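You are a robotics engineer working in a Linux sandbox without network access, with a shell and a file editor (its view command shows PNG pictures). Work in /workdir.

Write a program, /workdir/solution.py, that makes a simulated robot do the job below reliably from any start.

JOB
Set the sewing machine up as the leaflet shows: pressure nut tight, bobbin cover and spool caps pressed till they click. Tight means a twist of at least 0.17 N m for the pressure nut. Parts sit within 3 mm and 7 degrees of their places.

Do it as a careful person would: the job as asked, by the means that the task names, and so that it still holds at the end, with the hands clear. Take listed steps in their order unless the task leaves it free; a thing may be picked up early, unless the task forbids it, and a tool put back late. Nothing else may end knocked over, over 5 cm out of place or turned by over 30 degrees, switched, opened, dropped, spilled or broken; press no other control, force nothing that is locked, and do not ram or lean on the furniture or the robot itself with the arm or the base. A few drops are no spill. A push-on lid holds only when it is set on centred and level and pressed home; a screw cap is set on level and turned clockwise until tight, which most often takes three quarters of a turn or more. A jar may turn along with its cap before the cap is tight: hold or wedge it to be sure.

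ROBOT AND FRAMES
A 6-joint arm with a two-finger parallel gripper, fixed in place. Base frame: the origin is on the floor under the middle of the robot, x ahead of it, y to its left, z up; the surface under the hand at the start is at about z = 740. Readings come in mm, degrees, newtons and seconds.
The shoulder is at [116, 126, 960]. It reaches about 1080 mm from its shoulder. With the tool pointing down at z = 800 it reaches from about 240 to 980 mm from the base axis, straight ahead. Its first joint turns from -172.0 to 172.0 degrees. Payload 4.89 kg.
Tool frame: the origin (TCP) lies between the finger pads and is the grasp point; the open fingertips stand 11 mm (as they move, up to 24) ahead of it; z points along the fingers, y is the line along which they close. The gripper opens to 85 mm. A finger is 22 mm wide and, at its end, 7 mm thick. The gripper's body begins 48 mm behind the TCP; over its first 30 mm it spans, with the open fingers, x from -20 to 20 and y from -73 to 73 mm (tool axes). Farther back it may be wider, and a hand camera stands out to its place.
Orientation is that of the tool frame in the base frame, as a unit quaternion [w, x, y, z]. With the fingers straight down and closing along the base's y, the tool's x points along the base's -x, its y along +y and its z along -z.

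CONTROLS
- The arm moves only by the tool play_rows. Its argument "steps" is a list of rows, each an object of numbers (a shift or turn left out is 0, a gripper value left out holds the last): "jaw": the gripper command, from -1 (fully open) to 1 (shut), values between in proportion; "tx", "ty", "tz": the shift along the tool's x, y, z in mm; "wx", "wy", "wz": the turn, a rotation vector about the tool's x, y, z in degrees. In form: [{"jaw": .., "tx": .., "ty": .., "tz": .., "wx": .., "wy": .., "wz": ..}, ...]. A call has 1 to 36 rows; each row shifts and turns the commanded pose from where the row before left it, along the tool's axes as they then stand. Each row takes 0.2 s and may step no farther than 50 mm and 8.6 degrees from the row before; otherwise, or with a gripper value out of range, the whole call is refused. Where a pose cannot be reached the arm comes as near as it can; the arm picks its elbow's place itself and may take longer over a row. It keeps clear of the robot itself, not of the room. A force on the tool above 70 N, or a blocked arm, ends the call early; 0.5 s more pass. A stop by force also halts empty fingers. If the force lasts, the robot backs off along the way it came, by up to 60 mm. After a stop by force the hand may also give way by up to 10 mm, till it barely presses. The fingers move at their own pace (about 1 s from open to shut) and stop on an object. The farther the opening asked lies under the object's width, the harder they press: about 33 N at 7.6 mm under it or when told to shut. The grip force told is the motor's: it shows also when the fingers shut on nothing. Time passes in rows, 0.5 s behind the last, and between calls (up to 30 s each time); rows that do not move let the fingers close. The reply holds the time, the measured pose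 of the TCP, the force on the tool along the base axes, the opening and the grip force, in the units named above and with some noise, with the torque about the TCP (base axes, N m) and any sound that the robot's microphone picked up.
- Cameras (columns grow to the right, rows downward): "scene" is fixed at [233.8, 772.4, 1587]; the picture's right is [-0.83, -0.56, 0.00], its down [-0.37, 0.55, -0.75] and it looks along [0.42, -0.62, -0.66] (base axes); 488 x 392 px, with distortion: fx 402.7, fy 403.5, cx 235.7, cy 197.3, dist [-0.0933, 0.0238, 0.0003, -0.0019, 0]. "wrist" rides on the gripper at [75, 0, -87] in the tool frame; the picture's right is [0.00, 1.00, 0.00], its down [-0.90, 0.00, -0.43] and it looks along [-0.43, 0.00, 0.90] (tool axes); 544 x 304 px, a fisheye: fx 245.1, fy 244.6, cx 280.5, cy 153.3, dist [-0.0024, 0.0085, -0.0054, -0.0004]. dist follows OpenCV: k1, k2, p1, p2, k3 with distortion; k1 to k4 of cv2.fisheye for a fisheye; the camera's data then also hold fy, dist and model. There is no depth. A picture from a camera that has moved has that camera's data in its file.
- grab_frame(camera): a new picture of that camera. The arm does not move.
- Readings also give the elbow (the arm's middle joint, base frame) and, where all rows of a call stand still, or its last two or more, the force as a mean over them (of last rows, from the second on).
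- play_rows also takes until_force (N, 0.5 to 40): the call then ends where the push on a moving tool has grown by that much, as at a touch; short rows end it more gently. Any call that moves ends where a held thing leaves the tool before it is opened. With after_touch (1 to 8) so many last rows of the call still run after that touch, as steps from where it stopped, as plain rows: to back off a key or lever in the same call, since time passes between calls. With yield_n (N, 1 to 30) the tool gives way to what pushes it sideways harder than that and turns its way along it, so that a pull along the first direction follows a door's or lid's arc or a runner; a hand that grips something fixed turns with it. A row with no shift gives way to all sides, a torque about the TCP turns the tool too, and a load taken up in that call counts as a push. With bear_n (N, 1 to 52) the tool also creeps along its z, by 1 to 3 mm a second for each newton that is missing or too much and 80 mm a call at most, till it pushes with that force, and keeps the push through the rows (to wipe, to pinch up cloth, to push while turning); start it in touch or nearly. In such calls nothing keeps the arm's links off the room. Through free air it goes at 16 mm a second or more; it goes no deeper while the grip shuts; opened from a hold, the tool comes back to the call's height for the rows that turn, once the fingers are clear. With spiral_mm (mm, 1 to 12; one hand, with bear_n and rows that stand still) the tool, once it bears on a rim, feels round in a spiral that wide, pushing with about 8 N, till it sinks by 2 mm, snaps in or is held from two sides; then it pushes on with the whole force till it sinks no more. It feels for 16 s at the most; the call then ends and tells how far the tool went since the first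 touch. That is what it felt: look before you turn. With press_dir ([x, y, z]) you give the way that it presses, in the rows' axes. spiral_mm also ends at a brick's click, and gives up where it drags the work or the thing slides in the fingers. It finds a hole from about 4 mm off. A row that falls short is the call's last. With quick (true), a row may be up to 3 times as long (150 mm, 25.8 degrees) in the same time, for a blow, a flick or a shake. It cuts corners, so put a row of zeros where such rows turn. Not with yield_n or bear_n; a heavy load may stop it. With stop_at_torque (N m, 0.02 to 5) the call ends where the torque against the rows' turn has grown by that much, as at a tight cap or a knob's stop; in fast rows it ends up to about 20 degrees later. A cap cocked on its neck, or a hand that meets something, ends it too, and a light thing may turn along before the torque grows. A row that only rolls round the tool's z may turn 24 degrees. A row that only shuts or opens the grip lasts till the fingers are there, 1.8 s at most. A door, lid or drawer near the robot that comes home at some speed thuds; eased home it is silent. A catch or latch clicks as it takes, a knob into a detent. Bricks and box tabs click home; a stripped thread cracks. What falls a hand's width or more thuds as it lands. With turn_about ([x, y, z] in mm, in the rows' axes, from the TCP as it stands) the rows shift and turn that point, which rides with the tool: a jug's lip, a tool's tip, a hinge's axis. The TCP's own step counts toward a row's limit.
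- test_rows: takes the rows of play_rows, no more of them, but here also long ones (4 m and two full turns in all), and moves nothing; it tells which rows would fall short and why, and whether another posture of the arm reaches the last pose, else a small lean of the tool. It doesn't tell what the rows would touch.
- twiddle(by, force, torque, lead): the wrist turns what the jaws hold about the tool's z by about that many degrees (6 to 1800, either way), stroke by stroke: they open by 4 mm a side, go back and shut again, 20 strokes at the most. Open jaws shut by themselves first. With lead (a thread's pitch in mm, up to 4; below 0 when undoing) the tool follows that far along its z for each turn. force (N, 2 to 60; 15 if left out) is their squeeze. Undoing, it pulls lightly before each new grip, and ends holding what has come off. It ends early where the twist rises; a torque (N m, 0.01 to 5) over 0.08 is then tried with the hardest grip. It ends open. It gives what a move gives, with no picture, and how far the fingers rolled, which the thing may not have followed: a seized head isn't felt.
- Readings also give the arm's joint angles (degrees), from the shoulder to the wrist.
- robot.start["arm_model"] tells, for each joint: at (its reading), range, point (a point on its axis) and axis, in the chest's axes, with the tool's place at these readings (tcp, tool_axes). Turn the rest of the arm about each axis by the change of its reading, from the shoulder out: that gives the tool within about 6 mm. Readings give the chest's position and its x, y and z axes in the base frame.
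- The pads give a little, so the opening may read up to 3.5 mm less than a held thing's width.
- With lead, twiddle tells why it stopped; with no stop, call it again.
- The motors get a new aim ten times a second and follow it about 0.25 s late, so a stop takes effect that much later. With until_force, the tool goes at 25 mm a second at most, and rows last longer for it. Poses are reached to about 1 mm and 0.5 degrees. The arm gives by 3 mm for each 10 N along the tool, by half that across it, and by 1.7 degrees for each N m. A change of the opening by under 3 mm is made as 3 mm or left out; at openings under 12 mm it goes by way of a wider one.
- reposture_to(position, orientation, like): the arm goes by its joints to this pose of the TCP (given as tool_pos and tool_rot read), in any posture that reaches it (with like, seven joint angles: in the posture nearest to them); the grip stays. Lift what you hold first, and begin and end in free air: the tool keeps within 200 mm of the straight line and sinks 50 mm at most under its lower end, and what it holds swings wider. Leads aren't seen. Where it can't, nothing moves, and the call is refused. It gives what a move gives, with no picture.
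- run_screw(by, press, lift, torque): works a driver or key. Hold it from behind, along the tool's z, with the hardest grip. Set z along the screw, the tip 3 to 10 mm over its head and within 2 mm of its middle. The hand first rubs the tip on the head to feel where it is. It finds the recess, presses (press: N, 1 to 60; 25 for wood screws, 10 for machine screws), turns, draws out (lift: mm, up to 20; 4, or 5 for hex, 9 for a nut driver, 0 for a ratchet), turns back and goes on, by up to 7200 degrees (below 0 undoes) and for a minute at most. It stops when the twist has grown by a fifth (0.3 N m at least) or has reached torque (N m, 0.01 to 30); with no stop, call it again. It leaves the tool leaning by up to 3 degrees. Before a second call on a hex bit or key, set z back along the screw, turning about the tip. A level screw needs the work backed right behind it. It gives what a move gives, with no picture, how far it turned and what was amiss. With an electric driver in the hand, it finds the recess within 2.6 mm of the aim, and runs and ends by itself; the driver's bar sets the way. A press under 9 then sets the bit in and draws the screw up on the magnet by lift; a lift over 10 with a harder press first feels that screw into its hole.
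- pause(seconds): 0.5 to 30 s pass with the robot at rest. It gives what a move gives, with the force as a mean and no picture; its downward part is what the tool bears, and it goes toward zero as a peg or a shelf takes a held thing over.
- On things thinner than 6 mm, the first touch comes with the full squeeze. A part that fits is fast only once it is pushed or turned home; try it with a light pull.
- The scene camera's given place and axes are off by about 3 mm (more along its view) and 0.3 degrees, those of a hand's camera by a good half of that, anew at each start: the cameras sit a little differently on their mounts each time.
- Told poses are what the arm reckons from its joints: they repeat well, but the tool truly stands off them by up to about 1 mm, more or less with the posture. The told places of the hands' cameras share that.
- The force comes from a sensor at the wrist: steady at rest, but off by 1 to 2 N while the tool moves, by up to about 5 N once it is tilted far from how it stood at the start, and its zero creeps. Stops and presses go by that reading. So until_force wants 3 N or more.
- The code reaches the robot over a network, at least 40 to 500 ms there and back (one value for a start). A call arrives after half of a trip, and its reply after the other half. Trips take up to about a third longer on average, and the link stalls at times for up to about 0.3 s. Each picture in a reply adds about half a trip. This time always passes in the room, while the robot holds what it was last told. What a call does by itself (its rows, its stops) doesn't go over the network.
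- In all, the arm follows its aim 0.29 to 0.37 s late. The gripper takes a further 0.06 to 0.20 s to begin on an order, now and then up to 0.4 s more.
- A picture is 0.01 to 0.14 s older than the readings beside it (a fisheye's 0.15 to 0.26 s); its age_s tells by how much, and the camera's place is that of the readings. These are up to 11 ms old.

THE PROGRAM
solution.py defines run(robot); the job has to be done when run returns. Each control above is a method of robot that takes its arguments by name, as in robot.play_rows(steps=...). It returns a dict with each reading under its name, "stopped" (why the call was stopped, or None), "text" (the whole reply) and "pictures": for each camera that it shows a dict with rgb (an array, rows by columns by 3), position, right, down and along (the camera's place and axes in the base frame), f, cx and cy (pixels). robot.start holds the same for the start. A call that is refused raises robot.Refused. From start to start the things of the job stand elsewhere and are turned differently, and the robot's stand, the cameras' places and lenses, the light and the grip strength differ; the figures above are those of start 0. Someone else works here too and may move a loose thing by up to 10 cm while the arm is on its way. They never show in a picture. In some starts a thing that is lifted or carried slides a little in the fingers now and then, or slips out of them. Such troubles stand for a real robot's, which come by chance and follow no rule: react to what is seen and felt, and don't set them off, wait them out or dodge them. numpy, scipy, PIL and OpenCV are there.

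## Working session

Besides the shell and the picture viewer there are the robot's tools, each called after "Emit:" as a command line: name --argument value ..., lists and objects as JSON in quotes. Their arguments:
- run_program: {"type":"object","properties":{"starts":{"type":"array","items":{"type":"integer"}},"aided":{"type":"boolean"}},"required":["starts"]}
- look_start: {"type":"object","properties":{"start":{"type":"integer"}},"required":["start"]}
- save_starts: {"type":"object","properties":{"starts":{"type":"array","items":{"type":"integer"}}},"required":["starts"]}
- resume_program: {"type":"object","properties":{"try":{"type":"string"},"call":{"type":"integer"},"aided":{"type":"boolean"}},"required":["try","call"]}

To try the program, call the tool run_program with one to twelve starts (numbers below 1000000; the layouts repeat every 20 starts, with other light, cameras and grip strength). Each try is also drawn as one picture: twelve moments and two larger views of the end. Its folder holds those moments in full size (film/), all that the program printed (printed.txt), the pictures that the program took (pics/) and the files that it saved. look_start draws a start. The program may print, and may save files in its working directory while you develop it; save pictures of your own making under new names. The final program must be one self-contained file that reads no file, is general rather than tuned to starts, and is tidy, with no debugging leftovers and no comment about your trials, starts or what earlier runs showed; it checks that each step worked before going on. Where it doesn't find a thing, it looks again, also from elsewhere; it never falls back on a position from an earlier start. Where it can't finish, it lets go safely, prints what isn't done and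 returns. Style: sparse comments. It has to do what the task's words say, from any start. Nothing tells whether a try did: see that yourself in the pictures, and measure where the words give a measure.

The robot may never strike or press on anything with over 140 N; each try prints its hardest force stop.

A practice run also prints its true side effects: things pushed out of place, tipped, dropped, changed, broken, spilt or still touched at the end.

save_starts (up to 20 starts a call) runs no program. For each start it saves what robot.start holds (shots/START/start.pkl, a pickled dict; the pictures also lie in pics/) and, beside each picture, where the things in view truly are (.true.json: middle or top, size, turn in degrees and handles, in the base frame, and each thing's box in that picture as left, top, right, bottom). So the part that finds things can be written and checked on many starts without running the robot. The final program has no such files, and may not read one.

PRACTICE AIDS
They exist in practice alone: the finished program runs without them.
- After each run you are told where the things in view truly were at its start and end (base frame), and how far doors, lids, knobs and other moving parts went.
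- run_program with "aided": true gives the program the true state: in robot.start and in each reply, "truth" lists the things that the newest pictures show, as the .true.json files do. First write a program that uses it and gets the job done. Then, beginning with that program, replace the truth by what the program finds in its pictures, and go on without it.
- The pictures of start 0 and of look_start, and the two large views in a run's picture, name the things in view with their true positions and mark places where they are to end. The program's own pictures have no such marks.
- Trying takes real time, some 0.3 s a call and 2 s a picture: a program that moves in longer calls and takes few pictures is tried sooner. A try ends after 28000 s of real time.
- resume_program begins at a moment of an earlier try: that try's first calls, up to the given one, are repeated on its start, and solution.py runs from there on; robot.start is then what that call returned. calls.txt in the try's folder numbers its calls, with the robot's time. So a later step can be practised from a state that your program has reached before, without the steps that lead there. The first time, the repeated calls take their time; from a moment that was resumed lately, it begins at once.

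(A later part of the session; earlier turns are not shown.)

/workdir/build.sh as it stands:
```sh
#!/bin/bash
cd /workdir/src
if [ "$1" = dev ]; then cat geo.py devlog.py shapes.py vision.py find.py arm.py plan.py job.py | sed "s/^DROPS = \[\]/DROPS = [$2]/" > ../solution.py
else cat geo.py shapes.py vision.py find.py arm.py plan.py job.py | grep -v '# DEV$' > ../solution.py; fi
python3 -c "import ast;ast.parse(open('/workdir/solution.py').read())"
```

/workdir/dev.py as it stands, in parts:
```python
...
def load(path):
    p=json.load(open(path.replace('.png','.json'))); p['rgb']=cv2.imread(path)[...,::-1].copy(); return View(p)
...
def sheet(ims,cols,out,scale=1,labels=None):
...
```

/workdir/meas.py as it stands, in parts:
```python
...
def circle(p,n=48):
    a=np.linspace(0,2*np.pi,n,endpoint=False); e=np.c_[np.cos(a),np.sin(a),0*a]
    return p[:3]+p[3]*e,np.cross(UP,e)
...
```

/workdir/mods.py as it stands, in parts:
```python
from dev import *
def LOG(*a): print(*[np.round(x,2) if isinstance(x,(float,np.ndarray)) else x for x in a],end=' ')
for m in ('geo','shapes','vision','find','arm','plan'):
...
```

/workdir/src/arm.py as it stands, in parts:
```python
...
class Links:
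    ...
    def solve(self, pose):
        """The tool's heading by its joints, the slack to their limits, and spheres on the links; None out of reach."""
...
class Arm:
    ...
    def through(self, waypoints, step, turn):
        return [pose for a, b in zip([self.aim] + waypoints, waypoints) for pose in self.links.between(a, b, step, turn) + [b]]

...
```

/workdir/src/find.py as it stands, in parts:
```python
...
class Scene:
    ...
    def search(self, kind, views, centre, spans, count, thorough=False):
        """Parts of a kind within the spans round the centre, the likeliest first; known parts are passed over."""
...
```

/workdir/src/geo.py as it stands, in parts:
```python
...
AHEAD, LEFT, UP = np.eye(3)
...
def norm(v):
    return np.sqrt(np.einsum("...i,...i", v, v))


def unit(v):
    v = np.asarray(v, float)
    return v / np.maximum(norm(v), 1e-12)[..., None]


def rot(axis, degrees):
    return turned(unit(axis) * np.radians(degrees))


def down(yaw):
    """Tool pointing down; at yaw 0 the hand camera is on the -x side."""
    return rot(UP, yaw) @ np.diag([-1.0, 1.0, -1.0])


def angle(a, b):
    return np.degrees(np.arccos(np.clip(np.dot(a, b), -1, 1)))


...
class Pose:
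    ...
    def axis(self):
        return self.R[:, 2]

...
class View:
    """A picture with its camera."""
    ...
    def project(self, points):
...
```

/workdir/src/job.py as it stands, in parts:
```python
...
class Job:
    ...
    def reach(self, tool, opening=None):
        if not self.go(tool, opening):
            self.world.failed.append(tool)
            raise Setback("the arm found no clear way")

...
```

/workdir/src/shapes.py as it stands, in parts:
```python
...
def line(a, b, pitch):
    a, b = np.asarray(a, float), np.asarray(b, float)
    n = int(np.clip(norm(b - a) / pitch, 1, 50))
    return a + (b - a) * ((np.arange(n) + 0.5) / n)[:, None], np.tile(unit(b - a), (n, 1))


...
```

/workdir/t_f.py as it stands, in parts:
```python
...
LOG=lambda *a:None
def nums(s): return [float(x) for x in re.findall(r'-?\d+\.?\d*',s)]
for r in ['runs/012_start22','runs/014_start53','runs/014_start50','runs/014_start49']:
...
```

Emit:
run_program --starts '[58,49]' --aided true

```text
start 58: the program ran to its end; ended at 76 s after 450 calls; force stops 0; side effects: none; picture: runs/017_start58/film.png
truly, at the start (base frame, mm): bobbin case middle [476.0, -199.0, 755.0], turned -8.0 degrees; full bobbin middle [711.0, -369.0, 756.0], turned -102.0 degrees; empty bobbin middle [550.0, -273.0, 756.0], turned 108.0 degrees; presser spring middle [605.0, -317.0, 760.0], turned 12.0 degrees; spool pin middle [140.0, -812.0, 786.0], turned -135.0 degrees; spool felt middle [151.0, -624.0, 761.0], turned -135.0 degrees; teal spool middle [316.0, -764.0, 771.0], turned 53.0 degrees; spool pin middle [84.0, -755.0, 786.0], turned -135.0 degrees; spool felt middle [101.0, -674.0, 761.0], turned -135.0 degrees; pink spool middle [228.0, -477.0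, 771.0], turned 175.0 degrees; bobbin cover middle [580.0, -153.0, 756.0], turned -175.0 degrees; pressure nut middle [603.0, -259.0, 757.0], turned 49.0 degrees; spool cap middle [165.0, -509.0, 754.0], turned 105.0 degrees; spool cap middle [60.0, -608.0, 753.0], turned 72.0 degrees; sewing machine middle [383.0, -512.0, 872.0], turned -135.0 degrees; sewing machine board middle [384.0, -511.0, 753.0], turned -135.0 degrees
truly, at the end (base frame, mm): bobbin case middle [476.0, -199.0, 755.0], turned -8.0 degrees; full bobbin middle [711.0, -369.0, 756.0], turned -102.0 degrees; empty bobbin middle [550.0, -273.0, 756.0], turned 108.0 degrees; presser spring middle [605.0, -317.0, 760.0], turned 12.0 degrees; spool pin middle [140.0, -812.0, 786.0], turned -135.0 degrees; spool felt middle [151.0, -624.0, 761.0], turned -135.0 degrees; teal spool middle [316.0, -764.0, 771.0], turned 53.0 degrees; spool pin middle [84.0, -755.0, 786.0], turned -135.0 degrees; spool felt middle [101.0, -674.0, 761.0], turned -135.0 degrees; pink spool middle [228.0, -477.0, 771.0], turned 175.0 degrees; bobbin cover middle [580.0, -153.0, 756.0], turned -175.0 degrees; pressure nut middle [603.0, -259.0, 757.0], turned 49.0 degrees; spool cap middle [165.0, -509.0, 754.0], turned 105.0 degrees; spool cap middle [60.0, -608.0, 753.0], turned 72.0 degrees; sewing machine middle [383.0, -512.0, 872.0], turned -135.0 degrees; sewing machine board middle [384.0, -511.0, 753.0], turned -135.0 degrees
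[[-170.0, 170.0], [-95.0, 112.0], [0.0, 0.0], [2.0, 164.0], [-66.0, 273.0], [-170.0, 170.0], [-175.0, 175.0]]
93

start 49: the program ran to its end; ended at 112 s after 450 calls; force stops 0; side effects: none; picture: runs/017_start49/film.png
truly, at the start (base frame, mm): bobbin case middle [85.0, 983.0, 757.0], turned 159.0 degrees; full bobbin middle [1.0, 841.0, 756.0], turned -132.0 degrees; empty bobbin middle [168.0, 779.0, 756.0], turned -11.0 degrees; presser spring middle [124.0, 796.0, 760.0], turned -65.0 degrees; spool pin middle [635.0, 387.0, 786.0], turned -45.0 degrees; spool felt middle [448.0, 398.0, 761.0], turned -45.0 degrees; teal spool middle [585.0, 490.0, 771.0], turned -89.0 degrees; spool pin middle [578.0, 331.0, 786.0], turned -45.0 degrees; spool felt middle [497.0, 349.0, 761.0], turned -45.0 degrees; pink spool middle [544.0, 296.0, 771.0], turned 81.0 degrees; bobbin cover middle [84.0, 860.0, 761.0], turned 148.0 degrees; pressure nut middle [238.0, 837.0, 757.0], turned -82.0 degrees; spool cap middle [480.0, 665.0, 757.0], turned 92.0 degrees; spool cap middle [554.0, 591.0, 757.0], turned -93.0 degrees; sewing machine middle [336.0, 630.0, 872.0], turned -45.0 degrees
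truly, at the end (base frame, mm): bobbin case middle [85.0, 983.0, 757.0], turned 159.0 degrees; full bobbin middle [1.0, 841.0, 756.0], turned -132.0 degrees; empty bobbin middle [168.0, 779.0, 756.0], turned -11.0 degrees; presser spring middle [124.0, 796.0, 760.0], turned -65.0 degrees; spool pin middle [635.0, 387.0, 786.0], turned -45.0 degrees; spool felt middle [448.0, 398.0, 761.0], turned -45.0 degrees; teal spool middle [585.0, 490.0, 771.0], turned -89.0 degrees; spool pin middle [578.0, 331.0, 786.0], turned -45.0 degrees; spool felt middle [497.0, 349.0, 761.0], turned -45.0 degrees; pink spool middle [544.0, 296.0, 771.0], turned 81.0 degrees; bobbin cover middle [84.0, 860.0, 761.0], turned 148.0 degrees; pressure nut middle [238.0, 837.0, 757.0], turned -82.0 degrees; spool cap middle [480.0, 665.0, 757.0], turned 92.0 degrees; spool cap middle [554.0, 591.0, 757.0], turned -93.0 degrees; sewing machine middle [336.0, 630.0, 872.0], turned -45.0 degrees
[[-170.0, 170.0], [-95.0, 112.0], [0.0, 0.0], [2.0, 164.0], [-66.0, 273.0], [-170.0, 170.0], [-175.0, 175.0]]
146
```

```bash
cd /workdir && export OMP_NUM_THREADS=1 OPENBLAS_NUM_THREADS=1 && bash build.sh dev && cat > t_r.py <<'E'
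from mods import *
import re,collections
C=collections.Counter(); ex={}
for r in '58','49':
    out,start=pickle.load(open(f'runs/017_start{r}/reach.pkl','rb'))
    for p,R,t,n in out:
        for l in re.split(r'[;\n]',t):
            k=re.sub(r'-?\d+\.?\d*','#',l)[:110]; C[k]+=1; ex[k]=t
for k,c in C.most_common(25): print(c,k)
print([o[2] for o in out if 'short' in o[2]][:3])
E
python3 t_r.py
```

```text
661 every row is in reach
239  short by # mm and # degrees
207  another posture of the arm reaches the last pose)
40 would fall short: row #, #, #, #, #, #, #, #, #, #, #, #, # (row #: the arm would meet the robot's body
40 would fall short: row #, #, #, #, #, #, #, #, #, #, #, #, #, # (row #: the arm would meet the robot's body
31 would fall short: row #, #, #, #, #, #, #, #, #, #, #, #, #, #, # (row #: the arm would meet the robot's body
30  no clear posture reaches the last pose from here
30  it does with the tool turned by [#, #, #] degrees about the base axes)
29 would fall short: row #, #, #, #, #, #, #, #, # (row #: the arm would meet the robot's body
24 would fall short: row #, #, #, #, #, #, #, #, #, #, #, # (row #: the arm would meet the robot's body
13 would fall short: row #, # (row #: the arm would meet the robot's body
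8 would fall short: row #, #, #, #, #, #, #, #, #, # (row #: the arm would meet the robot's body
7 would fall short: row #, #, #, #, #, #, #, # (row #: the arm would meet the robot's body
6 would fall short: row #, #, #, #, #, #, #, #, #, #, #, #, # (row #: the arm can't take that pose from this pos
6 would fall short: row #, #, #, #, #, #, #, #, #, #, #, #, #, #, #, # (row #: the arm would meet the robot's bo
5 would fall short: row #, #, #, #, #, #, #, #, #, #, #, # (row #: the arm can't take that pose from this postur
4 would fall short: row #, #, #, #, #, #, #, #, #, #, # (row #: the arm can't take that pose from this posture
4 would fall short: row #, #, #, # (row #: the arm would meet the robot's body
4 would fall short: row #, #, #, #, #, # (row #: the arm would meet the robot's body
3 would fall short: row #, #, # (row #: the arm would meet the robot's body
3 would fall short: row #, #, #, #, #, #, # (row #: the arm can't take that pose from this posture
3 would fall short: row #, #, #, #, #, #, #, #, #, #, # (row #: the arm would meet the robot's body
2  no clear posture reaches the last pose from here)
2 would fall short: row #, #, #, #, #, #, #, #, #, # (row #: the arm can't take that pose from this posture
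1 would fall short: row #, #, #, #, # (row #: joint # at its end (# is at the shoulder)
["would fall short: row 2, 3, 4, 5, 6, 7, 8, 9, 10, 11, 12, 13, 14, 15, 16, 17 (row 2: the arm would meet the robot's body; short by 103.0 mm and 4.0 degrees; another posture of the arm reaches the last pose)", "would fall short: row 2, 3, 4, 5, 6, 7, 8, 9, 10, 11, 12, 13 (row 2: the arm would meet the robot's body; short by 52.0 mm and 5.0 degrees; another posture of the arm reaches the last pose)", "would fall short: row 2, 3, 4, 5, 6, 7, 8, 9, 10, 11, 12, 13, 14, 15, 16 (row 2: the arm would meet the robot's body; short by 114.0 mm and 5.0 degrees; another posture of the arm reaches the last pose)"]
```

```bash
cd /workdir && export OMP_NUM_THREADS=1 OPENBLAS_NUM_THREADS=1 && cat > t_r.py <<'E'
from mods import *
import re,collections
LOG=lambda *a:None
class R_: pass
def joints(links,tool):
    h,sl,sp,_=links.solve(tool); fore=unit(sp[17]-sp[0]); side=unit(sp[56]-sp[50]); fw=unit(sp[63]-sp[57])
    up=np.cross(fore,side)
    b=np.degrees(np.arctan2(-side[0],side[1]))
    return np.round([np.degrees(np.arctan2(-fw@up,fw@fore))+90,90+np.degrees(np.arcsin(tool.axis@side)),b-h,sl])
for r in '58','49':
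    out,start=pickle.load(open(f'runs/017_start{r}/reach.pkl','rb'))
    rb=R_(); rb.start=start; arm=Arm(rb); print(r,start['tool_pos'],start['joint angles'],joints(arm.links,arm.aim))
    early=[]
    for p,R,t,n in out:
        if 'short' not in t: continue
        tool=Pose(p,R); b=np.degrees(np.arctan2(p[1],p[0])); mid=Pose(rot(UP,b)@[650,0,1100],down(arm.links.solve(tool)[0]))
        ps=arm.through([mid,tool],120,25); k=int(re.search(r'\(row (\d+)',t)[1])-1; n1=len(arm.through([mid],120,25))
        if k<n1: early.append((*ps[k].p.round(),round(b),k)); continue
        q=ps[k]
        print(k-n1,len(ps)-n1,q.p.round(),'lean %.0f'%angle(q.axis,-UP),joints(arm.links,q) if arm.links.solve(q) else None,t.split(': ')[2][:30])
    print(np.array(early[::9]).astype(int).tolist())
E
python3 t_r.py
```

```text
reply <mods.Arm object at 0x7fb4550e0440> {'stopped': None, 'text': 'time: 0.0\ntool_pos: [272.1, -357.1, 1134.7]\ntool_rot: [0.0, 0.0, 1.0, 0.0]\ncontact_force: [0.0, 0.0, 0.0]\nmoment: [0.0, 0.0, 0.0]\ngrip_width: 85.1\ngrip_force: 0.1\njoint angles: [-78.1, -13.5, 0.0, 103.0, 89.5, 90.0, -78.1]\nelbow: [46.1, 98.1, 1372.8]\nchest position: [-0.1, -0.1, 960.1]\nchest axes: [[1.0, 0.0002, 0.0], [-0.0002, 1.0, 0.0], [0.0, 0.0, 1.0]]', 'time': 0.0, 'tool_pos': [272.1, -357.1, 1134.7], 'tool_rot': [0.0, 0.0, 1.0, 0.0], 'contact_force': [0.0, 0.0, 0.0], 'moment': [0.0, 0.0, 0.0], 'grip_width': 85.1, 'grip_force': 0.1, 'joint angles': [-78.1, -13.5, 0.0, 103.0, 89.5, 90.0, -78.1], 'elbow': [46.1, 98.1, 1372.8], 'chest position': [-0.1, -0.1, 960.1], 'chest axes': [[1.0, 0.0002, 0.0], [-0.0002, 1.0, 0.0], [0.0, 0.0, 1.0]], 'truth': [{'name': 'bobbin case', 'centre': [476.0, -199.0, 755.0], 'size': [32.0, 32.0, 14.0], 'yaw': -8.0, 'tilt': 40, 'foot_top_z': [735.0, 774.0]},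 {'name': 'full bobbin', 'centre': [711.0, -369.0, 756.0], 'size': [21.0, 21.0, 12.0], 'yaw': -102.0, 'tilt': 0, 'foot_top_z': [750.0, 761.0]}, {'name': 'empty bobbin', 'centre': [550.0, -273.0, 756.0], 'size': [21.0, 21.0, 12.0], 'yaw': 108.0, 'tilt': 0, 'foot_top_z': [750.0, 761.0]}, {'name': 'presser spring', 'centre': [605.0, -317.0, 760.0], 'size': [12.0, 12.0, 20.0], 'yaw': 12.0, 'tilt': 0, 'foot_top_z': [750.0, 770.0]}, {'name': 'spool pin', 'centre': [140.0, -812.0, 786.0], 'size': [6.0, 6.0, 72.0], 'yaw': -135.0, 'tilt': 0, 'foot_top_z': [750.0, 822.0]}, {'name': 'spool felt', 'centre': [151.0, -624.0, 761.0], 'size': [28.0, 28.0, 4.0], 'yaw': -135.0, 'tilt': 0, 'foot_top_z': [759.0, 763.0]}, {'name': 'teal spool', 'centre': [316.0, -764.0, 771.0], 'size': [30.0, 30.0, 43.0], 'yaw': 53.0, 'tilt': 0, 'foot_top_z': [750.0, 793.0]}, {'name': 'spool pin', 'centre': [84.0, -755.0, 786.0], 'size': [6.0, 6.0, 72.0], 'yaw': -135.0, 'tilt': 0, 'foot_top_z': [750.0, 822.0]}, {'name': 'spool felt', 'centre': [101.0, -674.0, 761.0], 'size': [28.0, 28.0, 4.0], 'yaw': -135.0, 'tilt': 0, 'foot_top_z': [759.0, 763.0]}, {'name': 'pink spool', 'centre': [228.0, -477.0, 771.0], 'size': [30.0, 30.0, 43.0], 'yaw': 175.0, 'tilt': 0, 'foot_top_z': [750.0, 793.0]}, {'name': 'bobbin cover', 'centre': [580.0, -153.0, 756.0], 'size': [48.0, 52.0, 13.0], 'yaw': -175.0, 'tilt': 0, 'foot_top_z': [750.0, 763.0]}, {'name': 'pressure nut', 'centre': [603.0, -259.0, 757.0], 'size': [25.0, 25.0, 14.0], 'yaw': 49.0, 'tilt': 0, 'foot_top_z': [750.0, 764.0]}, {'name': 'spool cap', 'centre': [165.0, -509.0, 754.0], 'size': [27.0, 27.0, 15.0], 'yaw': 105.0, 'tilt': 43, 'foot_top_z': [736.0, 772.0]}, {'name': 'spool cap', 'centre': [60.0, -608.0, 753.0], 'size': [27.0, 27.0, 15.0], 'yaw': 72.0, 'tilt':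 28, 'foot_top_z': [737.0, 768.0]}, {'name': 'sewing machine', 'centre': [383.0, -512.0, 872.0], 'size': [357.0, 190.0, 245.0], 'yaw': -135.0, 'tilt': 0, 'foot_top_z': [750.0, 995.0]}, {'name': 'sewing machine board', 'centre': [384.0, -511.0, 753.0], 'size': [860.0, 300.0, 26.0], 'yaw': -135.0, 'tilt': 0, 'foot_top_z': [740.0, 766.0]}], 'pictures': {'scene': {'position': array([-410.1, -739. , 1609.9]), 'right': array([ 0.38, -0.92,  0.  ]), 'down': array([-0.63, -0.26, -0.73]), 'along': array([ 0.68,  0.28, -0.68]), 'f': 429.5, 'cx': 235.7, 'cy': 197.3, 'fy': 430.4, 'dist': array([-0.09,  0.02,  0.  , -0.  ,  0.  ]), 'model': 'radial', 'age_s': 0.112, 'rgb': array([[[186, 176, 163],
        [189, 176, 165],
        [187, 175, 167],
        ...,
        [134, 119, 100],
        [135, 118, 101],
        [136, 121, 103]],

       [[183, 173, 161],
        [187, 175, 164],
        [186, 176, 165],
        ...,
        [136, 122, 103],
        [135, 119, 102],
        [136, 119, 102]],

       [[179, 170, 159],
        [179, 171, 159],
        [179, 171, 159],
        ...,
        [136, 123, 106],
        [134, 119, 102],
        [134, 118, 101]],

       ...,

       [[120, 101,  87],
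        [123, 105,  90],
        [120, 103,  88],
        ...,
        [139,  51,  70],
        [123,  36,  56],
        [118,  33,  54]],

       [[122, 105,  88],
        [122, 104,  89],
        [120, 103,  89],
        ...,
        [151,  65,  83],
        [131,  46,  65],
        [115,  31,  52]],

       [[124, 107,  91],
        [123, 105,  90],
        [120, 102,  87],
        ...,
        [149,  63,  81],
        [132,  48,  67],
        [118,  34,  55]]], shape=(392, 488, 3), dtype=uint8)}, 'wrist': {'position': array([ 196.6, -356.6, 1221.8]), 'right': array([0., 1., 0.]), 'down': array([ 0.9 , -0.  ,  0.43]), 'along': array([ 0.43,  0.  , -0.9 ]), 'f': 245.1, 'cx': 280.5, 'cy': 153.3, 'fy': 244.6, 'dist': array([-0.  ,  0.01, -0.01, -0.  ]), 'model': 'fisheye', 'age_s': 0.201, 'rgb': array([[[0, 0, 0],
        [0, 0, 0],
        [0, 0, 0],
        ...,
        [0, 0, 0],
        [0, 0, 0],
        [0, 0, 0]],

       [[0, 0, 0],
        [0, 0, 0],
        [0, 0, 0],
        ...,
        [0, 0, 0],
        [0, 0, 0],
        [1, 0, 0]],

       [[5, 2, 2],
        [0, 0, 0],
        [0, 0, 0],
        ...,
        [0, 0, 0],
        [0, 0, 0],
        [4, 4, 1]],

       ...,

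       [[7, 5, 3],
        [0, 0, 0],
        [0, 0, 0],
        ...,
        [0, 0, 1],
        [1, 2, 3],
        [1, 2, 2]],

       [[1, 0, 0],
        [0, 0, 0],
        [0, 0, 0],
        ...,
        [0, 0, 0],
        [0, 0, 0],
        [3, 5, 2]],

       [[0, 0, 0],
        [2, 3, 0],
        [3, 6, 2],
        ...,
        [0, 0, 0],
        [0, 0, 0],
        [0, 0, 0]]], shape=(304, 544, 3), dtype=uint8)}}, 'arm_model': {'at': [-78.14, -13.47, 0.0, 102.98, 89.52, 89.97, -78.14], 'range': [[-170.0, 170.0], [-95.0, 112.0], [0.0, 0.0], [2.0, 164.0], [-66.0, 273.0], [-170.0, 170.0], [-175.0, 175.0]], 'point': [[60.0, 0.0, 0.0], [195.1, 28.4, 0.0], [195.1, 28.4, 0.0], [46.5, 98.4, 413.3], [127.1, -285.3, 416.7], [251.4, -259.1, 416.7], [272.0, -357.0, 316.7]], 'axis': [[0.0, 0.0, 1.0], [0.9786, 0.2056, 0.0], [0.0, 0.0, 0.0], [0.9786, 0.2056, 0.0], [-0.9786, -0.2056, 0.0], [-0.2056, 0.9786, -0.0003], [0.0005, -0.0002, -1.0]], 'slides': [False, False, False, False, False, False, False], 'tcp': [272.0, -357.1, 174.7], 'tool_axes': [[-1.0, 0.0, -0.0005], [0.0, 1.0, -0.0002], [0.0005, -0.0002, -1.0]]}} 58 [272.1, -357.1, 1134.7] [-78.1, -13.5, 0.0, 103.0, 89.5, 90.0, -78.1] [ 90.  90. -78.  80.]
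0 4 [ -15. -620. 1010.] lean 10 [  63.   98. -122.   44.] the arm would meet the robot's
3 5 [ 137. -360.  830.] lean 29 [ 59. 111.  -1.  44.] the arm would meet the robot's
2 4 [  20. -384. 1050.] lean 13 [70. 78. 36. 60.] the arm would meet the robot's
0 4 [  -4. -710. 1083.] lean 18 [ 66. 101.  52.  61.] the arm would meet the robot's
0 4 [  30. -583. 1010.] lean 15 [ 82. 102.  -8.  59.] the arm would meet the robot's
2 4 [  16. -544.  830.] lean 21 [10. 95. 82. 72.] the arm would meet the robot's
2 4 [  76. -387. 1050.] lean 7 [ 86.  94. 113.  53.] the arm would meet the robot's
2 4 [   0. -524.  830.] lean 46 [-39. 109.  70.  47.] the arm would meet the robot's
2 4 [ 188. -375.  830.] lean 27 [ 23. 116. -99.   5.] the arm would meet the robot's
3 5 [  77. -379.  790.] lean 2 [ 28.  92. 102.  58.] the arm would meet the robot's
0 4 [ -13. -606. 1010.] lean 1 [72. 90. 15. 79.] the arm would meet the robot's
2 4 [ 170.  384. 1050.] lean 47 [33. 49. 74. 15.] the arm would meet the robot's
2 4 [ 143. -356. 1050.] lean 17 [  79.  107. -141.   25.] the arm would meet the robot's
[[190, 303, 1112, 77, 5], [191, 303, 1112, 77, 5], [156, 309, 1112, 81, 5], [188, 303, 1112, 77, 5], [174, -22, 1123, 92, 2], [158, 309, 1112, 81, 5], [170, -22, 1123, 93, 2], [148, 310, 1112, 82, 5], [60, 647, 1100, 85, 8]]
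reply <mods.Arm object at 0x7fb455092350> {'stopped': None, 'text': 'time: 0.0\ntool_pos: [170.8, 490.7, 1209.8]\ntool_rot: [0.0, 0.0, 1.0, 0.0]\ncontact_force: [0.0, 0.0, 0.0]\nmoment: [0.0, 0.0, 0.0]\ngrip_width: 85.3\ngrip_force: 0.0\njoint angles: [61.8, -0.2, 0.0, 80.3, 80.2, 90.0, 61.8]\nelbow: [52.9, 1.9, 1384.9]\nchest position: [0.0, 0.0, 960.1]\nchest axes: [[1.0, 0.0, 0.0], [0.0, 1.0, 0.0], [0.0, 0.0, 1.0]]', 'time': 0.0, 'tool_pos': [170.8, 490.7, 1209.8], 'tool_rot': [0.0, 0.0, 1.0, 0.0], 'contact_force': [0.0, 0.0, 0.0], 'moment': [0.0, 0.0, 0.0], 'grip_width': 85.3, 'grip_force': 0.0, 'joint angles': [61.8, -0.2, 0.0, 80.3, 80.2, 90.0, 61.8], 'elbow': [52.9, 1.9, 1384.9], 'chest position': [0.0, 0.0, 960.1], 'chest axes': [[1.0, 0.0, 0.0], [0.0, 1.0, 0.0], [0.0, 0.0, 1.0]], 'truth': [{'name': 'bobbin case', 'centre': [85.0, 983.0, 757.0], 'size': [32.0, 32.0, 14.0], 'yaw': 159.0, 'tilt': 0, 'foot_top_z': [750.0, 764.0]}, {'name': 'full bobbin', 'centre': [1.0, 841.0, 756.0], 'size': [21.0, 21.0, 12.0], 'yaw': -132.0, 'tilt': 0, 'foot_top_z': [750.0, 761.0]}, {'name': 'empty bobbin', 'centre': [168.0, 779.0, 756.0], 'size': [21.0, 21.0, 12.0], 'yaw': -11.0, 'tilt': 0, 'foot_top_z': [750.0, 761.0]}, {'name': 'presser spring', 'centre': [124.0, 796.0, 760.0], 'size': [12.0, 12.0, 20.0], 'yaw': -65.0, 'tilt': 0, 'foot_top_z': [750.0, 770.0]}, {'name': 'spool pin', 'centre': [635.0, 387.0, 786.0], 'size': [6.0, 6.0, 72.0], 'yaw': -45.0, 'tilt': 0, 'foot_top_z': [750.0, 822.0]}, {'name': 'spool felt', 'centre': [448.0, 398.0, 761.0], 'size': [28.0, 28.0, 4.0], 'yaw': -45.0, 'tilt': 0, 'foot_top_z': [759.0, 763.0]}, {'name': 'teal spool', 'centre': [585.0, 490.0, 771.0], 'size': [30.0, 30.0, 43.0], 'yaw': -89.0, 'tilt': 0, 'foot_top_z': [750.0, 793.0]}, {'name':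 'spool pin', 'centre': [578.0, 331.0, 786.0], 'size': [6.0, 6.0, 72.0], 'yaw': -45.0, 'tilt': 0, 'foot_top_z': [750.0, 822.0]}, {'name': 'spool felt', 'centre': [497.0, 349.0, 761.0], 'size': [28.0, 28.0, 4.0], 'yaw': -45.0, 'tilt': 0, 'foot_top_z': [759.0, 763.0]}, {'name': 'pink spool', 'centre': [544.0, 296.0, 771.0], 'size': [30.0, 30.0, 43.0], 'yaw': 81.0, 'tilt': 0, 'foot_top_z': [750.0, 793.0]}, {'name': 'bobbin cover', 'centre': [84.0, 860.0, 761.0], 'size': [48.0, 52.0, 13.0], 'yaw': 148.0, 'tilt': 8, 'foot_top_z': [750.0, 772.0]}, {'name': 'pressure nut', 'centre': [238.0, 837.0, 757.0], 'size': [25.0, 25.0, 14.0], 'yaw': -82.0, 'tilt': 0, 'foot_top_z': [750.0, 764.0]}, {'name': 'spool cap', 'centre': [480.0, 665.0, 757.0], 'size': [27.0, 27.0, 15.0], 'yaw': 92.0, 'tilt': 0, 'foot_top_z': [750.0, 765.0]}, {'name': 'spool cap', 'centre': [554.0, 591.0, 757.0], 'size': [27.0, 27.0, 15.0], 'yaw': -93.0, 'tilt': 0, 'foot_top_z': [750.0, 765.0]}, {'name': 'sewing machine', 'centre': [336.0, 630.0, 872.0], 'size': [357.0, 190.0, 245.0], 'yaw': -45.0, 'tilt': 0, 'foot_top_z': [750.0, 995.0]}], 'pictures': {'scene': {'position': array([ 397.6, -498.8, 1697.8]), 'right': array([1. , 0.1, 0. ]), 'down': array([ 0.06, -0.59, -0.81]), 'along': array([-0.08,  0.8 , -0.59]), 'f': 490.3, 'cx': 235.7, 'cy': 197.3, 'fy': 491.4, 'dist': array([-0.09,  0.02,  0.  , -0.  ,  0.  ]), 'model': 'radial', 'age_s': 0.072, 'rgb': array([[[151, 148, 137],
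        [155, 149, 139],
        [155, 151, 139],
        ...,
        [151, 146, 135],
        [151, 147, 136],
        [148, 142, 132]],

       [[153, 149, 137],
        [152, 148, 138],
        [154, 150, 139],
        ...,
        [150, 145, 133],
        [152, 147, 135],
        [149, 143, 132]],

       [[153, 149, 138],
        [153, 148, 138],
        [154, 149, 138],
        ...,
        [150, 144, 133],
        [151, 145, 134],
        [149, 144, 134]],

       ...,

       [[111, 102,  91],
        [110, 101,  91],
        [111, 101,  91],
        ...,
        [175, 147, 103],
        [171, 142,  98],
        [169, 141,  95]],

       [[112, 103,  92],
        [111, 102,  91],
        [112, 102,  93],
        ...,
        [178, 150, 106],
        [175, 148, 103],
        [172, 145, 100]],

       [[114, 105,  95],
        [113, 103,  94],
        [112, 103,  93],
        ...,
        [180, 153, 109],
        [179, 152, 107],
        [173, 146, 101]]], shape=(392, 488, 3), dtype=uint8)}, 'wrist': {'position': array([  95.8,  491.2, 1297. ]), 'right': array([ 0.,  1., -0.]), 'down': array([ 0.9 , -0.  ,  0.43]), 'along': array([ 0.43, -0.  , -0.9 ]), 'f': 245.1, 'cx': 280.5, 'cy': 153.3, 'fy': 244.6, 'dist': array([-0.  ,  0.01, -0.01, -0.  ]), 'model': 'fisheye', 'age_s': 0.257, 'rgb': array([[[1, 1, 1],
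        [1, 0, 1],
        [1, 0, 1],
        ...,
        [0, 0, 0],
        [0, 0, 0],
        [0, 2, 0]],

       [[0, 0, 0],
        [0, 0, 0],
        [0, 0, 0],
        ...,
        [0, 0, 0],
        [0, 0, 0],
        [1, 2, 2]],

       [[2, 2, 1],
        [0, 0, 0],
        [0, 0, 1],
        ...,
        [0, 0, 0],
        [1, 1, 1],
        [2, 3, 2]],

       ...,

       [[1, 0, 1],
        [1, 1, 2],
        [1, 2, 2],
        ...,
        [1, 0, 0],
        [2, 0, 0],
        [2, 0, 0]],

       [[1, 0, 0],
        [2, 2, 2],
        [0, 1, 1],
        ...,
        [0, 0, 0],
        [0, 0, 0],
        [1, 1, 1]],

       [[0, 0, 0],
        [0, 1, 1],
        [0, 0, 0],
        ...,
        [0, 0, 0],
        [0, 0, 0],
        [1, 0, 1]]], shape=(304, 544, 3), dtype=uint8)}}, 'arm_model': {'at': [61.81, -0.18, 0.0, 80.34, 80.18, 89.98, 61.84], 'range': [[-170.0, 170.0], [-95.0, 112.0], [0.0, 0.0], [2.0, 164.0], [-66.0, 273.0], [-170.0, 170.0], [-175.0, 175.0]], 'point': [[60.0, 0.0, 0.0], [-61.6, 65.2, 0.0], [-61.6, 65.2, 0.0], [53.2, 2.1, 425.0], [235.6, 342.6, 492.0], [123.7, 402.6, 492.0], [170.9, 490.7, 392.0]], 'axis': [[0.0, 0.0, 1.0], [-0.8814, 0.4723, 0.0], [0.0, 0.0, 0.0], [-0.8814, 0.4723, 0.0], [0.8814, -0.4723, 0.0], [-0.4723, -0.8814, -0.0004], [-0.0001, 0.0005, -1.0]], 'slides': [False, False, False, False, False, False, False], 'tcp': [170.9, 490.8, 250.0], 'tool_axes': [[-1.0, 0.0005, 0.0001], [0.0005, 1.0, 0.0005], [-0.0001, 0.0005, -1.0]]}} 49 [170.8, 490.7, 1209.8] [61.8, -0.2, 0.0, 80.3, 80.2, 90.0, 61.8] [100.  90.  62.  80.]
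1 3 [ 169.  458. 1050.] lean 42 [  27.  114. -137.   29.] the arm would meet the robot's
2 4 [ 170.  384. 1050.] lean 47 [33. 49. 74. 15.] the arm would meet the robot's
[[185, 272, 1188, -68, 1], [148, 377, 1199, -95, 0], [162, 265, 1188, -79, 1], [151, 377, 1199, -93, 0], [154, 264, 1188, -82, 1], [242, 288, 1185, -41, 1], [237, 281, 1185, -44, 1], [152, 263, 1188, -83, 1], [168, 266, 1188, -76, 1], [209, 259, 1185, -58, 1], [166, 266, 1188, -77, 1], [201, 254, 1185, -62, 1], [161, 265, 1188, -79, 1], [206, 257, 1185, -59, 1], [157, 377, 1199, -87, 0], [163, 265, 1188, -78, 1]]
```

```bash
cd /workdir && export OMP_NUM_THREADS=1 OPENBLAS_NUM_THREADS=1 && sed -i 's/^def LOG(\*a): print(/def LOG(*a): a[0] in ("reply","leaflet","call") or print(/' mods.py && cat > t_r.py <<'E'
from mods import *
import re
class R_: pass
def keys(links,tool):
    s=links.solve(tool)
    if not s: return None
    sp=s[2]; return np.array([sp[0],sp[-1],sp[50],sp[56],tool.p-links.hand*tool.axis,tool.p,tool((90,0,-100))])
ims=[]
for r in '58','49':
    out,start=pickle.load(open(f'runs/017_start{r}/reach.pkl','rb'))
    rb=R_(); rb.start=start; arm=Arm(rb); G=[];B=[]
    for p,R,t,n in out:
        tool=Pose(p,R); b=np.degrees(np.arctan2(p[1],p[0])); mid=Pose(rot(UP,b)@[650,0,1100],down(arm.links.solve(tool)[0]))
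        ps=arm.through([mid,tool],120,25); k=int(re.search(r'\(row (\d+)',t)[1])-1 if 'short' in t else len(ps)
        G+=[keys(arm.links,q) for q in ps[:k]]
        if 'body' in t: B.append(keys(arm.links,ps[k]))
    G=np.array([g for g in G if g is not None]);B=np.array([g for g in B if g is not None])
    for j in 0,2,4,5:
        im=np.full((500,400,3),255,np.uint8)
        for x in range(-400,1000,200): cv2.line(im,(x//4+120,0),(x//4+120,500),(200,200,200) if x else (0,0,0))
        for y in range(-1000,1000,200): cv2.line(im,(0,250-y//4),(400,250-y//4),(200,200,200) if y else (0,0,0))
        for X,c in (G,(0,150,0)),(B,(255,0,0)):
            for q in X[:,j]: cv2.circle(im,(int(q[0]/4+120),int(250-q[1]/4)),1+(X is B),c,-1)
        ims.append(im)
sheet(ims,4,'v/a.png',1,['elbow','wrist1','hub','tcp']*2)
a=cv2.imread('v/a.png'); f=[cv2.imread(sorted(glob.glob(f'runs/017_start{r}/film/*'))[0]) for r in ('58','49')]
f=np.hstack([cv2.resize(x,(a.shape[1]//2,int(x.shape[0]*a.shape[1]/2/x.shape[1]))) for x in f]); cv2.imwrite('v/a.png',np.vstack([a,f]))
E
python3 t_r.py
```

```text
(no output)
```

View /workdir/v/a.png

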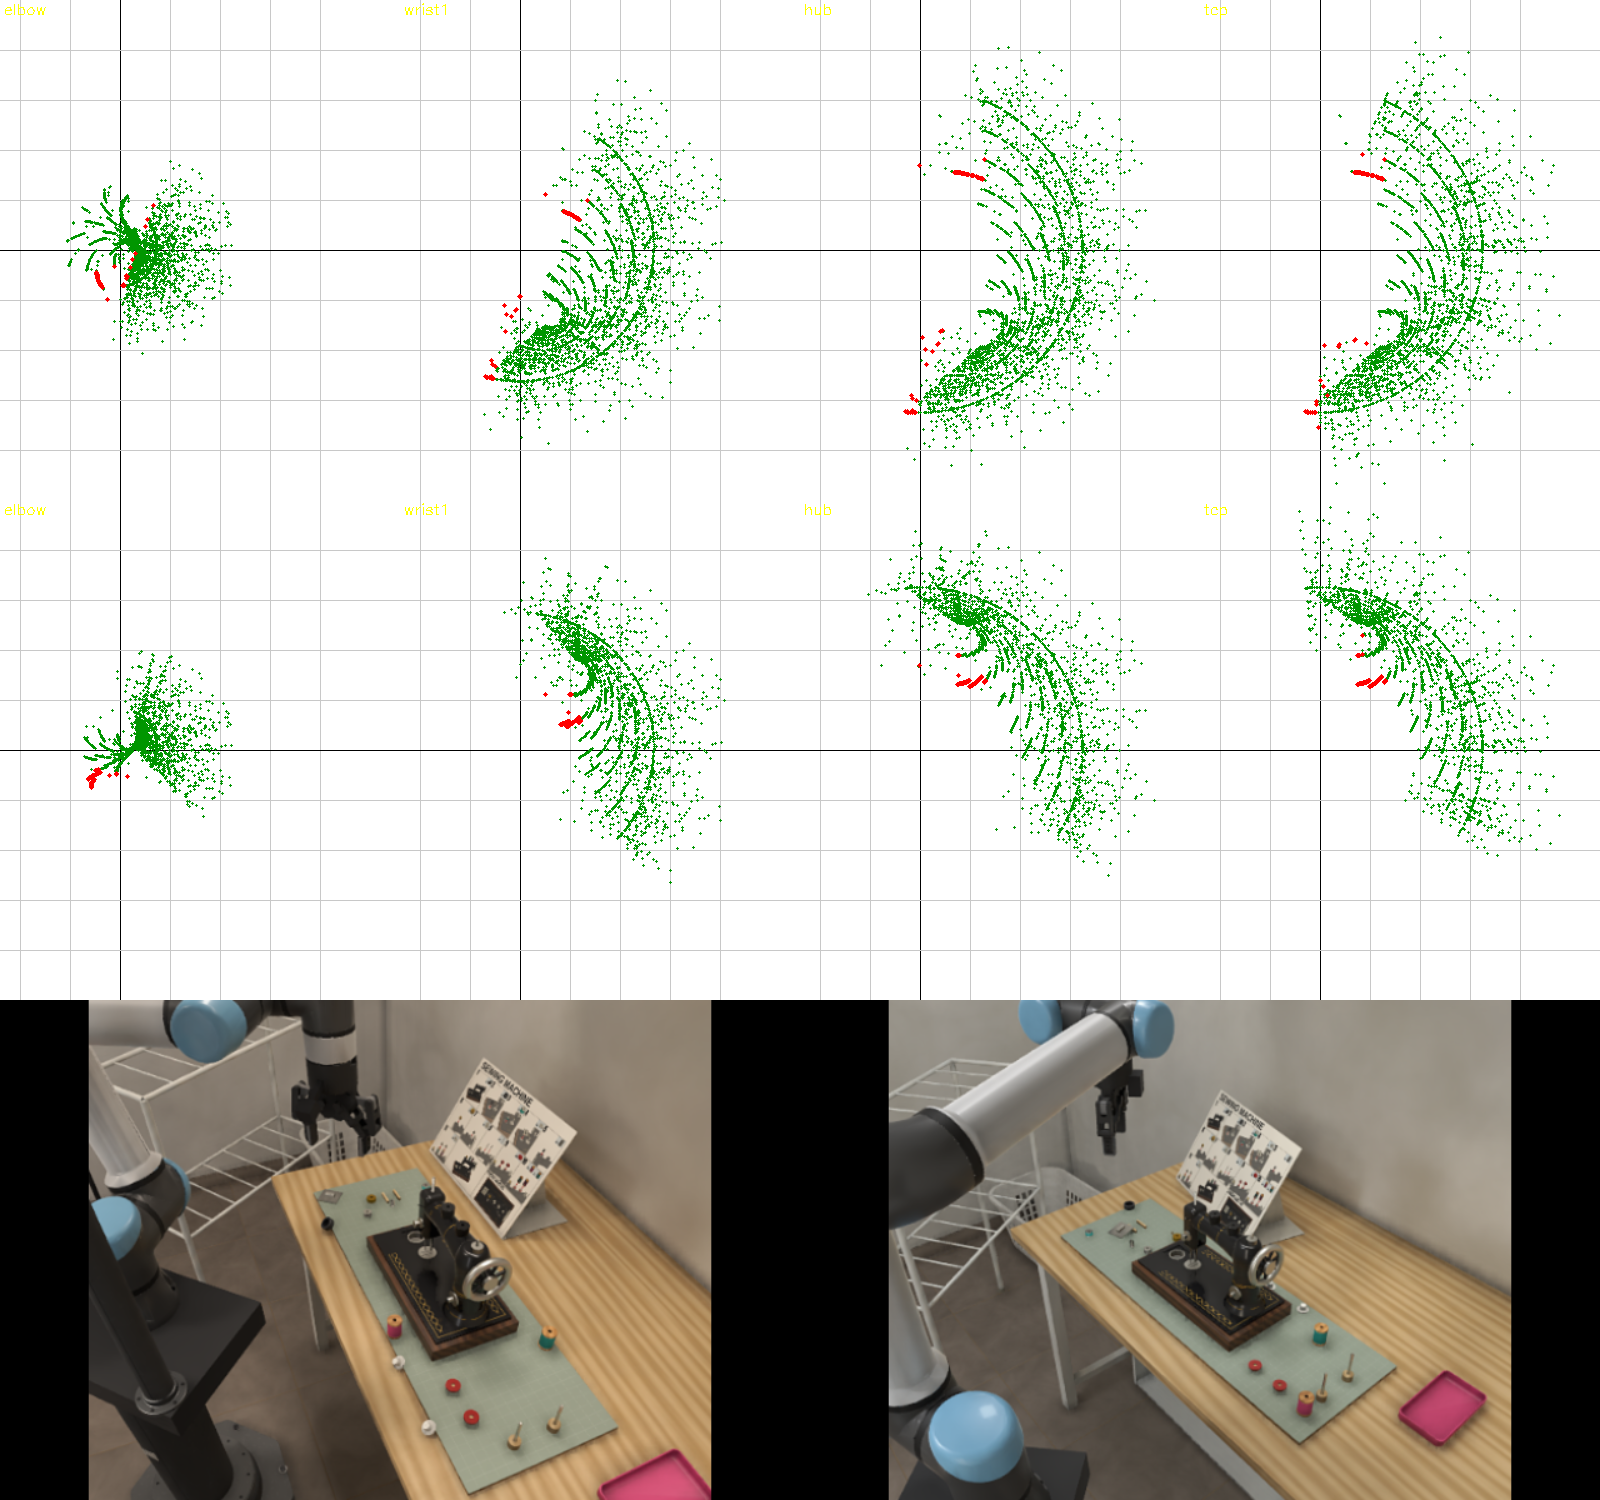

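```bash
cd /workdir && export OMP_NUM_THREADS=1 OPENBLAS_NUM_THREADS=1 && cat > t_r.py <<'E'
from mods import *
import re
class R_: pass
def keys(links,tool):
    s=links.solve(tool)
    if not s: return None
    sp=s[2]; side=unit(sp[56]-sp[50]); sh=links.chest(links.base)
    return np.array([[sh+138*side,sp[0]+138*side],[sp[0],sp[0]+138*side],[sp[0],sp[50]],[sp[50],sp[56]]])
G=[];B=[]
for f in glob.glob('runs/*/reach.pkl'):
    out,start=pickle.load(open(f,'rb'))
    rb=R_(); rb.start=start; arm=Arm(rb)
    for p,R,t,n in out:
        tool=Pose(p,R); b=np.degrees(np.arctan2(p[1],p[0])); mid=Pose(rot(UP,b)@[650,0,1100],down(arm.links.solve(tool)[0]))
        ps=arm.through([mid,tool],120,25); k=int(re.search(r'\(row (\d+)',t)[1])-1 if 'short' in t else len(ps)
        G+=[keys(arm.links,q) for q in ps[:k]]
        if 'body' in t: B.append(keys(arm.links,ps[k]))
G=np.array([g for g in G if g is not None])[...,:2];B=np.array([g for g in B if g is not None])[...,:2]
def D(X,c):
    a,b=X[:,:,0],X[:,:,1]; t=np.clip(((c-a)*(b-a)).sum(-1)/(((b-a)**2).sum(-1)+1e-9),0,1); return norm(a+t[...,None]*(b-a)-c)
res=[]
for x,y in product(range(-220,0,10),range(-320,-100,10)):
    c=np.array([x,y]); g=D(G,c).min(0); b=D(B,c); res.append((((b<g.min()).any(1)).mean(),(b<g).any(1).mean(),x,y,g.round(),np.sort(b.min(1))[-4:].round()))
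for r in sorted(res,key=lambda r:-r[0]-r[1])[:10]: print(*r)
E
python3 t_r.py
```

```text
0.7089201877934272 0.7417840375586855 -70 -110 [ 80.  34.  29. 164.] [94. 95. 95. 95.]
0.6948356807511737 0.7370892018779343 -80 -110 [ 80.  28.  29. 171.] [103. 104. 104. 104.]
0.6713615023474179 0.7370892018779343 -90 -110 [ 81.  22.  26. 178.] [113. 114. 114. 114.]
0.5117370892018779 0.7183098591549296 -100 -110 [ 82.  16.  27. 185.] [122. 123. 123. 123.]
0.38497652582159625 0.7370892018779343 -90 -120 [ 91.  14.  36. 171.] [109. 110. 110. 111.]
0.39906103286384975 0.7089201877934272 -80 -120 [ 90.  20.  31. 164.] [100. 101. 101. 101.]
0.3145539906103286 0.7089201877934272 -110 -110 [ 74.  10.  31. 193.] [132. 132. 132. 133.]
0.29107981220657275 0.7323943661971831 -100 -120 [ 88.   8.  37. 179.] [119. 120. 120. 120.]
0.38967136150234744 0.6150234741784038 -60 -110 [ 81.  37.  21. 158.] [85. 85. 86. 89.]
0.19718309859154928 0.6338028169014085 -120 -140 [ 87.  19.  54. 172.] [131. 132. 132. 133.]
```

```bash
cd /workdir && export OMP_NUM_THREADS=1 OPENBLAS_NUM_THREADS=1 && sed -i '/^G=np.array/,$d' t_r.py && cat >> t_r.py <<'E'
G=np.array([g for g in G if g is not None]);B=np.array([g for g in B if g is not None])
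G=G[(G[...,0].min((1,2))<60)]
pickle.dump((G,B),open('mast.pkl','wb'))
T=np.linspace(0,1,12)[:,None]
PG,PB=[X[:,:,None,0]+T*(X[:,:,None,1]-X[:,:,None,0]) for X in (G,B)]
def D(P,v):
    a=np.array([v[0],v[1],800]); b=v[2:5]; t=np.clip((P-a)@(b-a)/((b-a)@(b-a)),0,1)
    return (norm(P-a-t[...,None]*(b-a)).min(2)-np.r_[v[5],v[5],v[6],v[6]]).min(1)
f=lambda v: np.tanh(np.maximum(3-D(PG,v),0)/10).sum()+np.tanh(np.maximum(3+D(PB,v),0)/10).sum()
for s in 0,1:
    r=optimize.differential_evolution(f,[(-300,50),(-400,0),(-300,50),(-400,0),(1200,1900),(50,130),(50,130)],maxiter=60,popsize=12,seed=s,polish=False)
    print(r.x.round(),r.fun,(D(PG,r.x)<0).sum(),(D(PB,r.x)>0).sum(),len(G),len(B))
E
time python3 t_r.py; python3 - <<'E'
from mods import *
fs=sorted(glob.glob('shots/*/start.pkl'))
ims=[]
for f in fs:
    s=pickle.load(open(f,'rb')); v=View(s['pictures']['scene']); q=v.project(np.array([[-100,-200,900.],[-100,-200,1200.]]))
    if ((np.array([-100,-200,1000])-v.pos)@v.axes[:,2]>100) and (q>20).all() and (q<[470,380]).all(): ims.append(v.rgb); print(f,v.pos)
if ims: sheet(ims[:6],3,'v/a.png',1)
E
```

```text
[ -47. -172.  -78. -139. 1789.   78.   74.] 18.2510408102371 9 4 4985 213
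[-204. -201.   13. -140. 1702.   86.   73.] 22.734164557483957 12 10 4985 213
real	2m1.081s
user	1m41.426s
sys	0m19.429s
```

```bash
cd /workdir && export OMP_NUM_THREADS=1 OPENBLAS_NUM_THREADS=1 && python3 - <<'E'
from mods import *
G,B=pickle.load(open('mast.pkl','rb'))
def D(X,c):
    X=X[...,:2];a,b=X[:,:,0],X[:,:,1]; t=np.clip(((c-a)*(b-a)).sum(-1)/(((b-a)**2).sum(-1)+1e-9),0,1); return norm(a+t[...,None]*(b-a)-c)
res=[]
for x,y in product(range(-110,-30,5),range(-190,-120,5)):
    c=np.array([x,y]); g=D(G,c).min(1); b=D(B,c).min(1)
    res+=[((g<r).sum()+(b>r).sum(),x,y,r,(g<r).sum(),np.sort(b)[-5:].round(),np.sort(g)[:5].round()) for r in range(60,120,2)]
for r in sorted(res,key=first)[:6]: print(*r)
c=np.array(min(res,key=first)[1:3]); b=D(B,c); g=D(G,c)
for k in np.argsort(-b.min(1))[:5]: print('bad',b[k].round(),B[k,2].round().tolist())
for k in np.argsort(g.min(1))[:6]: print('good',g[k].round(),G[k,2].round().tolist())
E
```

```text
22 -65 -150 76 17 [76. 77. 77. 77. 96.] [ 1.  3. 59. 72. 73.]
23 -70 -155 82 21 [ 82.  82.  82.  82. 103.] [ 1.  1. 62. 75. 76.]
25 -60 -150 72 5 [76. 76. 76. 77. 94.] [ 1.  3. 54. 68. 72.]
28 -70 -150 78 18 [81. 82. 82. 82. 98.] [ 3.  3. 64. 70. 73.]
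28 -55 -145 66 7 [74. 74. 74. 75. 87.] [ 2.  4. 52. 65. 66.]
29 -65 -150 74 8 [76. 77. 77. 77. 96.] [ 1.  3. 59. 72. 73.]
bad [194.  96.  96. 483.] [[-21.0, -64.0, 1372.0], [268.0, 199.0, 1351.0]]
bad [218.  84.  77. 367.] [[19.0, -143.0, 1358.0], [-107.0, -514.0, 1342.0]]
bad [276. 324.  77. 102.] [[109.0, 123.0, 1364.0], [-14.0, -238.0, 1273.0]]
bad [273. 185.  77.  78.] [[62.0, -16.0, 1385.0], [4.0, -187.0, 1037.0]]
bad [217.  83.  76. 366.] [[18.0, -143.0, 1358.0], [-110.0, -514.0, 1342.0]]
good [137.   6.   1. 386.] [[-68.0, -155.0, 1335.0], [171.0, 156.0, 1354.0]]
good [134.   6.   3. 385.] [[-66.0, -157.0, 1334.0], [168.0, 157.0, 1354.0]]
good [224. 121.  59. 160.] [[33.0, -78.0, 1377.0], [-72.0, -310.0, 1079.0]]
good [209.  72.  72. 408.] [[-93.0, -84.0, 1348.0], [243.0, 118.0, 1354.0]]
good [237. 131.  73. 260.] [[41.0, -73.0, 1378.0], [-82.0, -409.0, 1218.0]]
good [209.  74.  74. 414.] [[-82.0, -78.0, 1353.0], [247.0, 122.0, 1424.0]]
```

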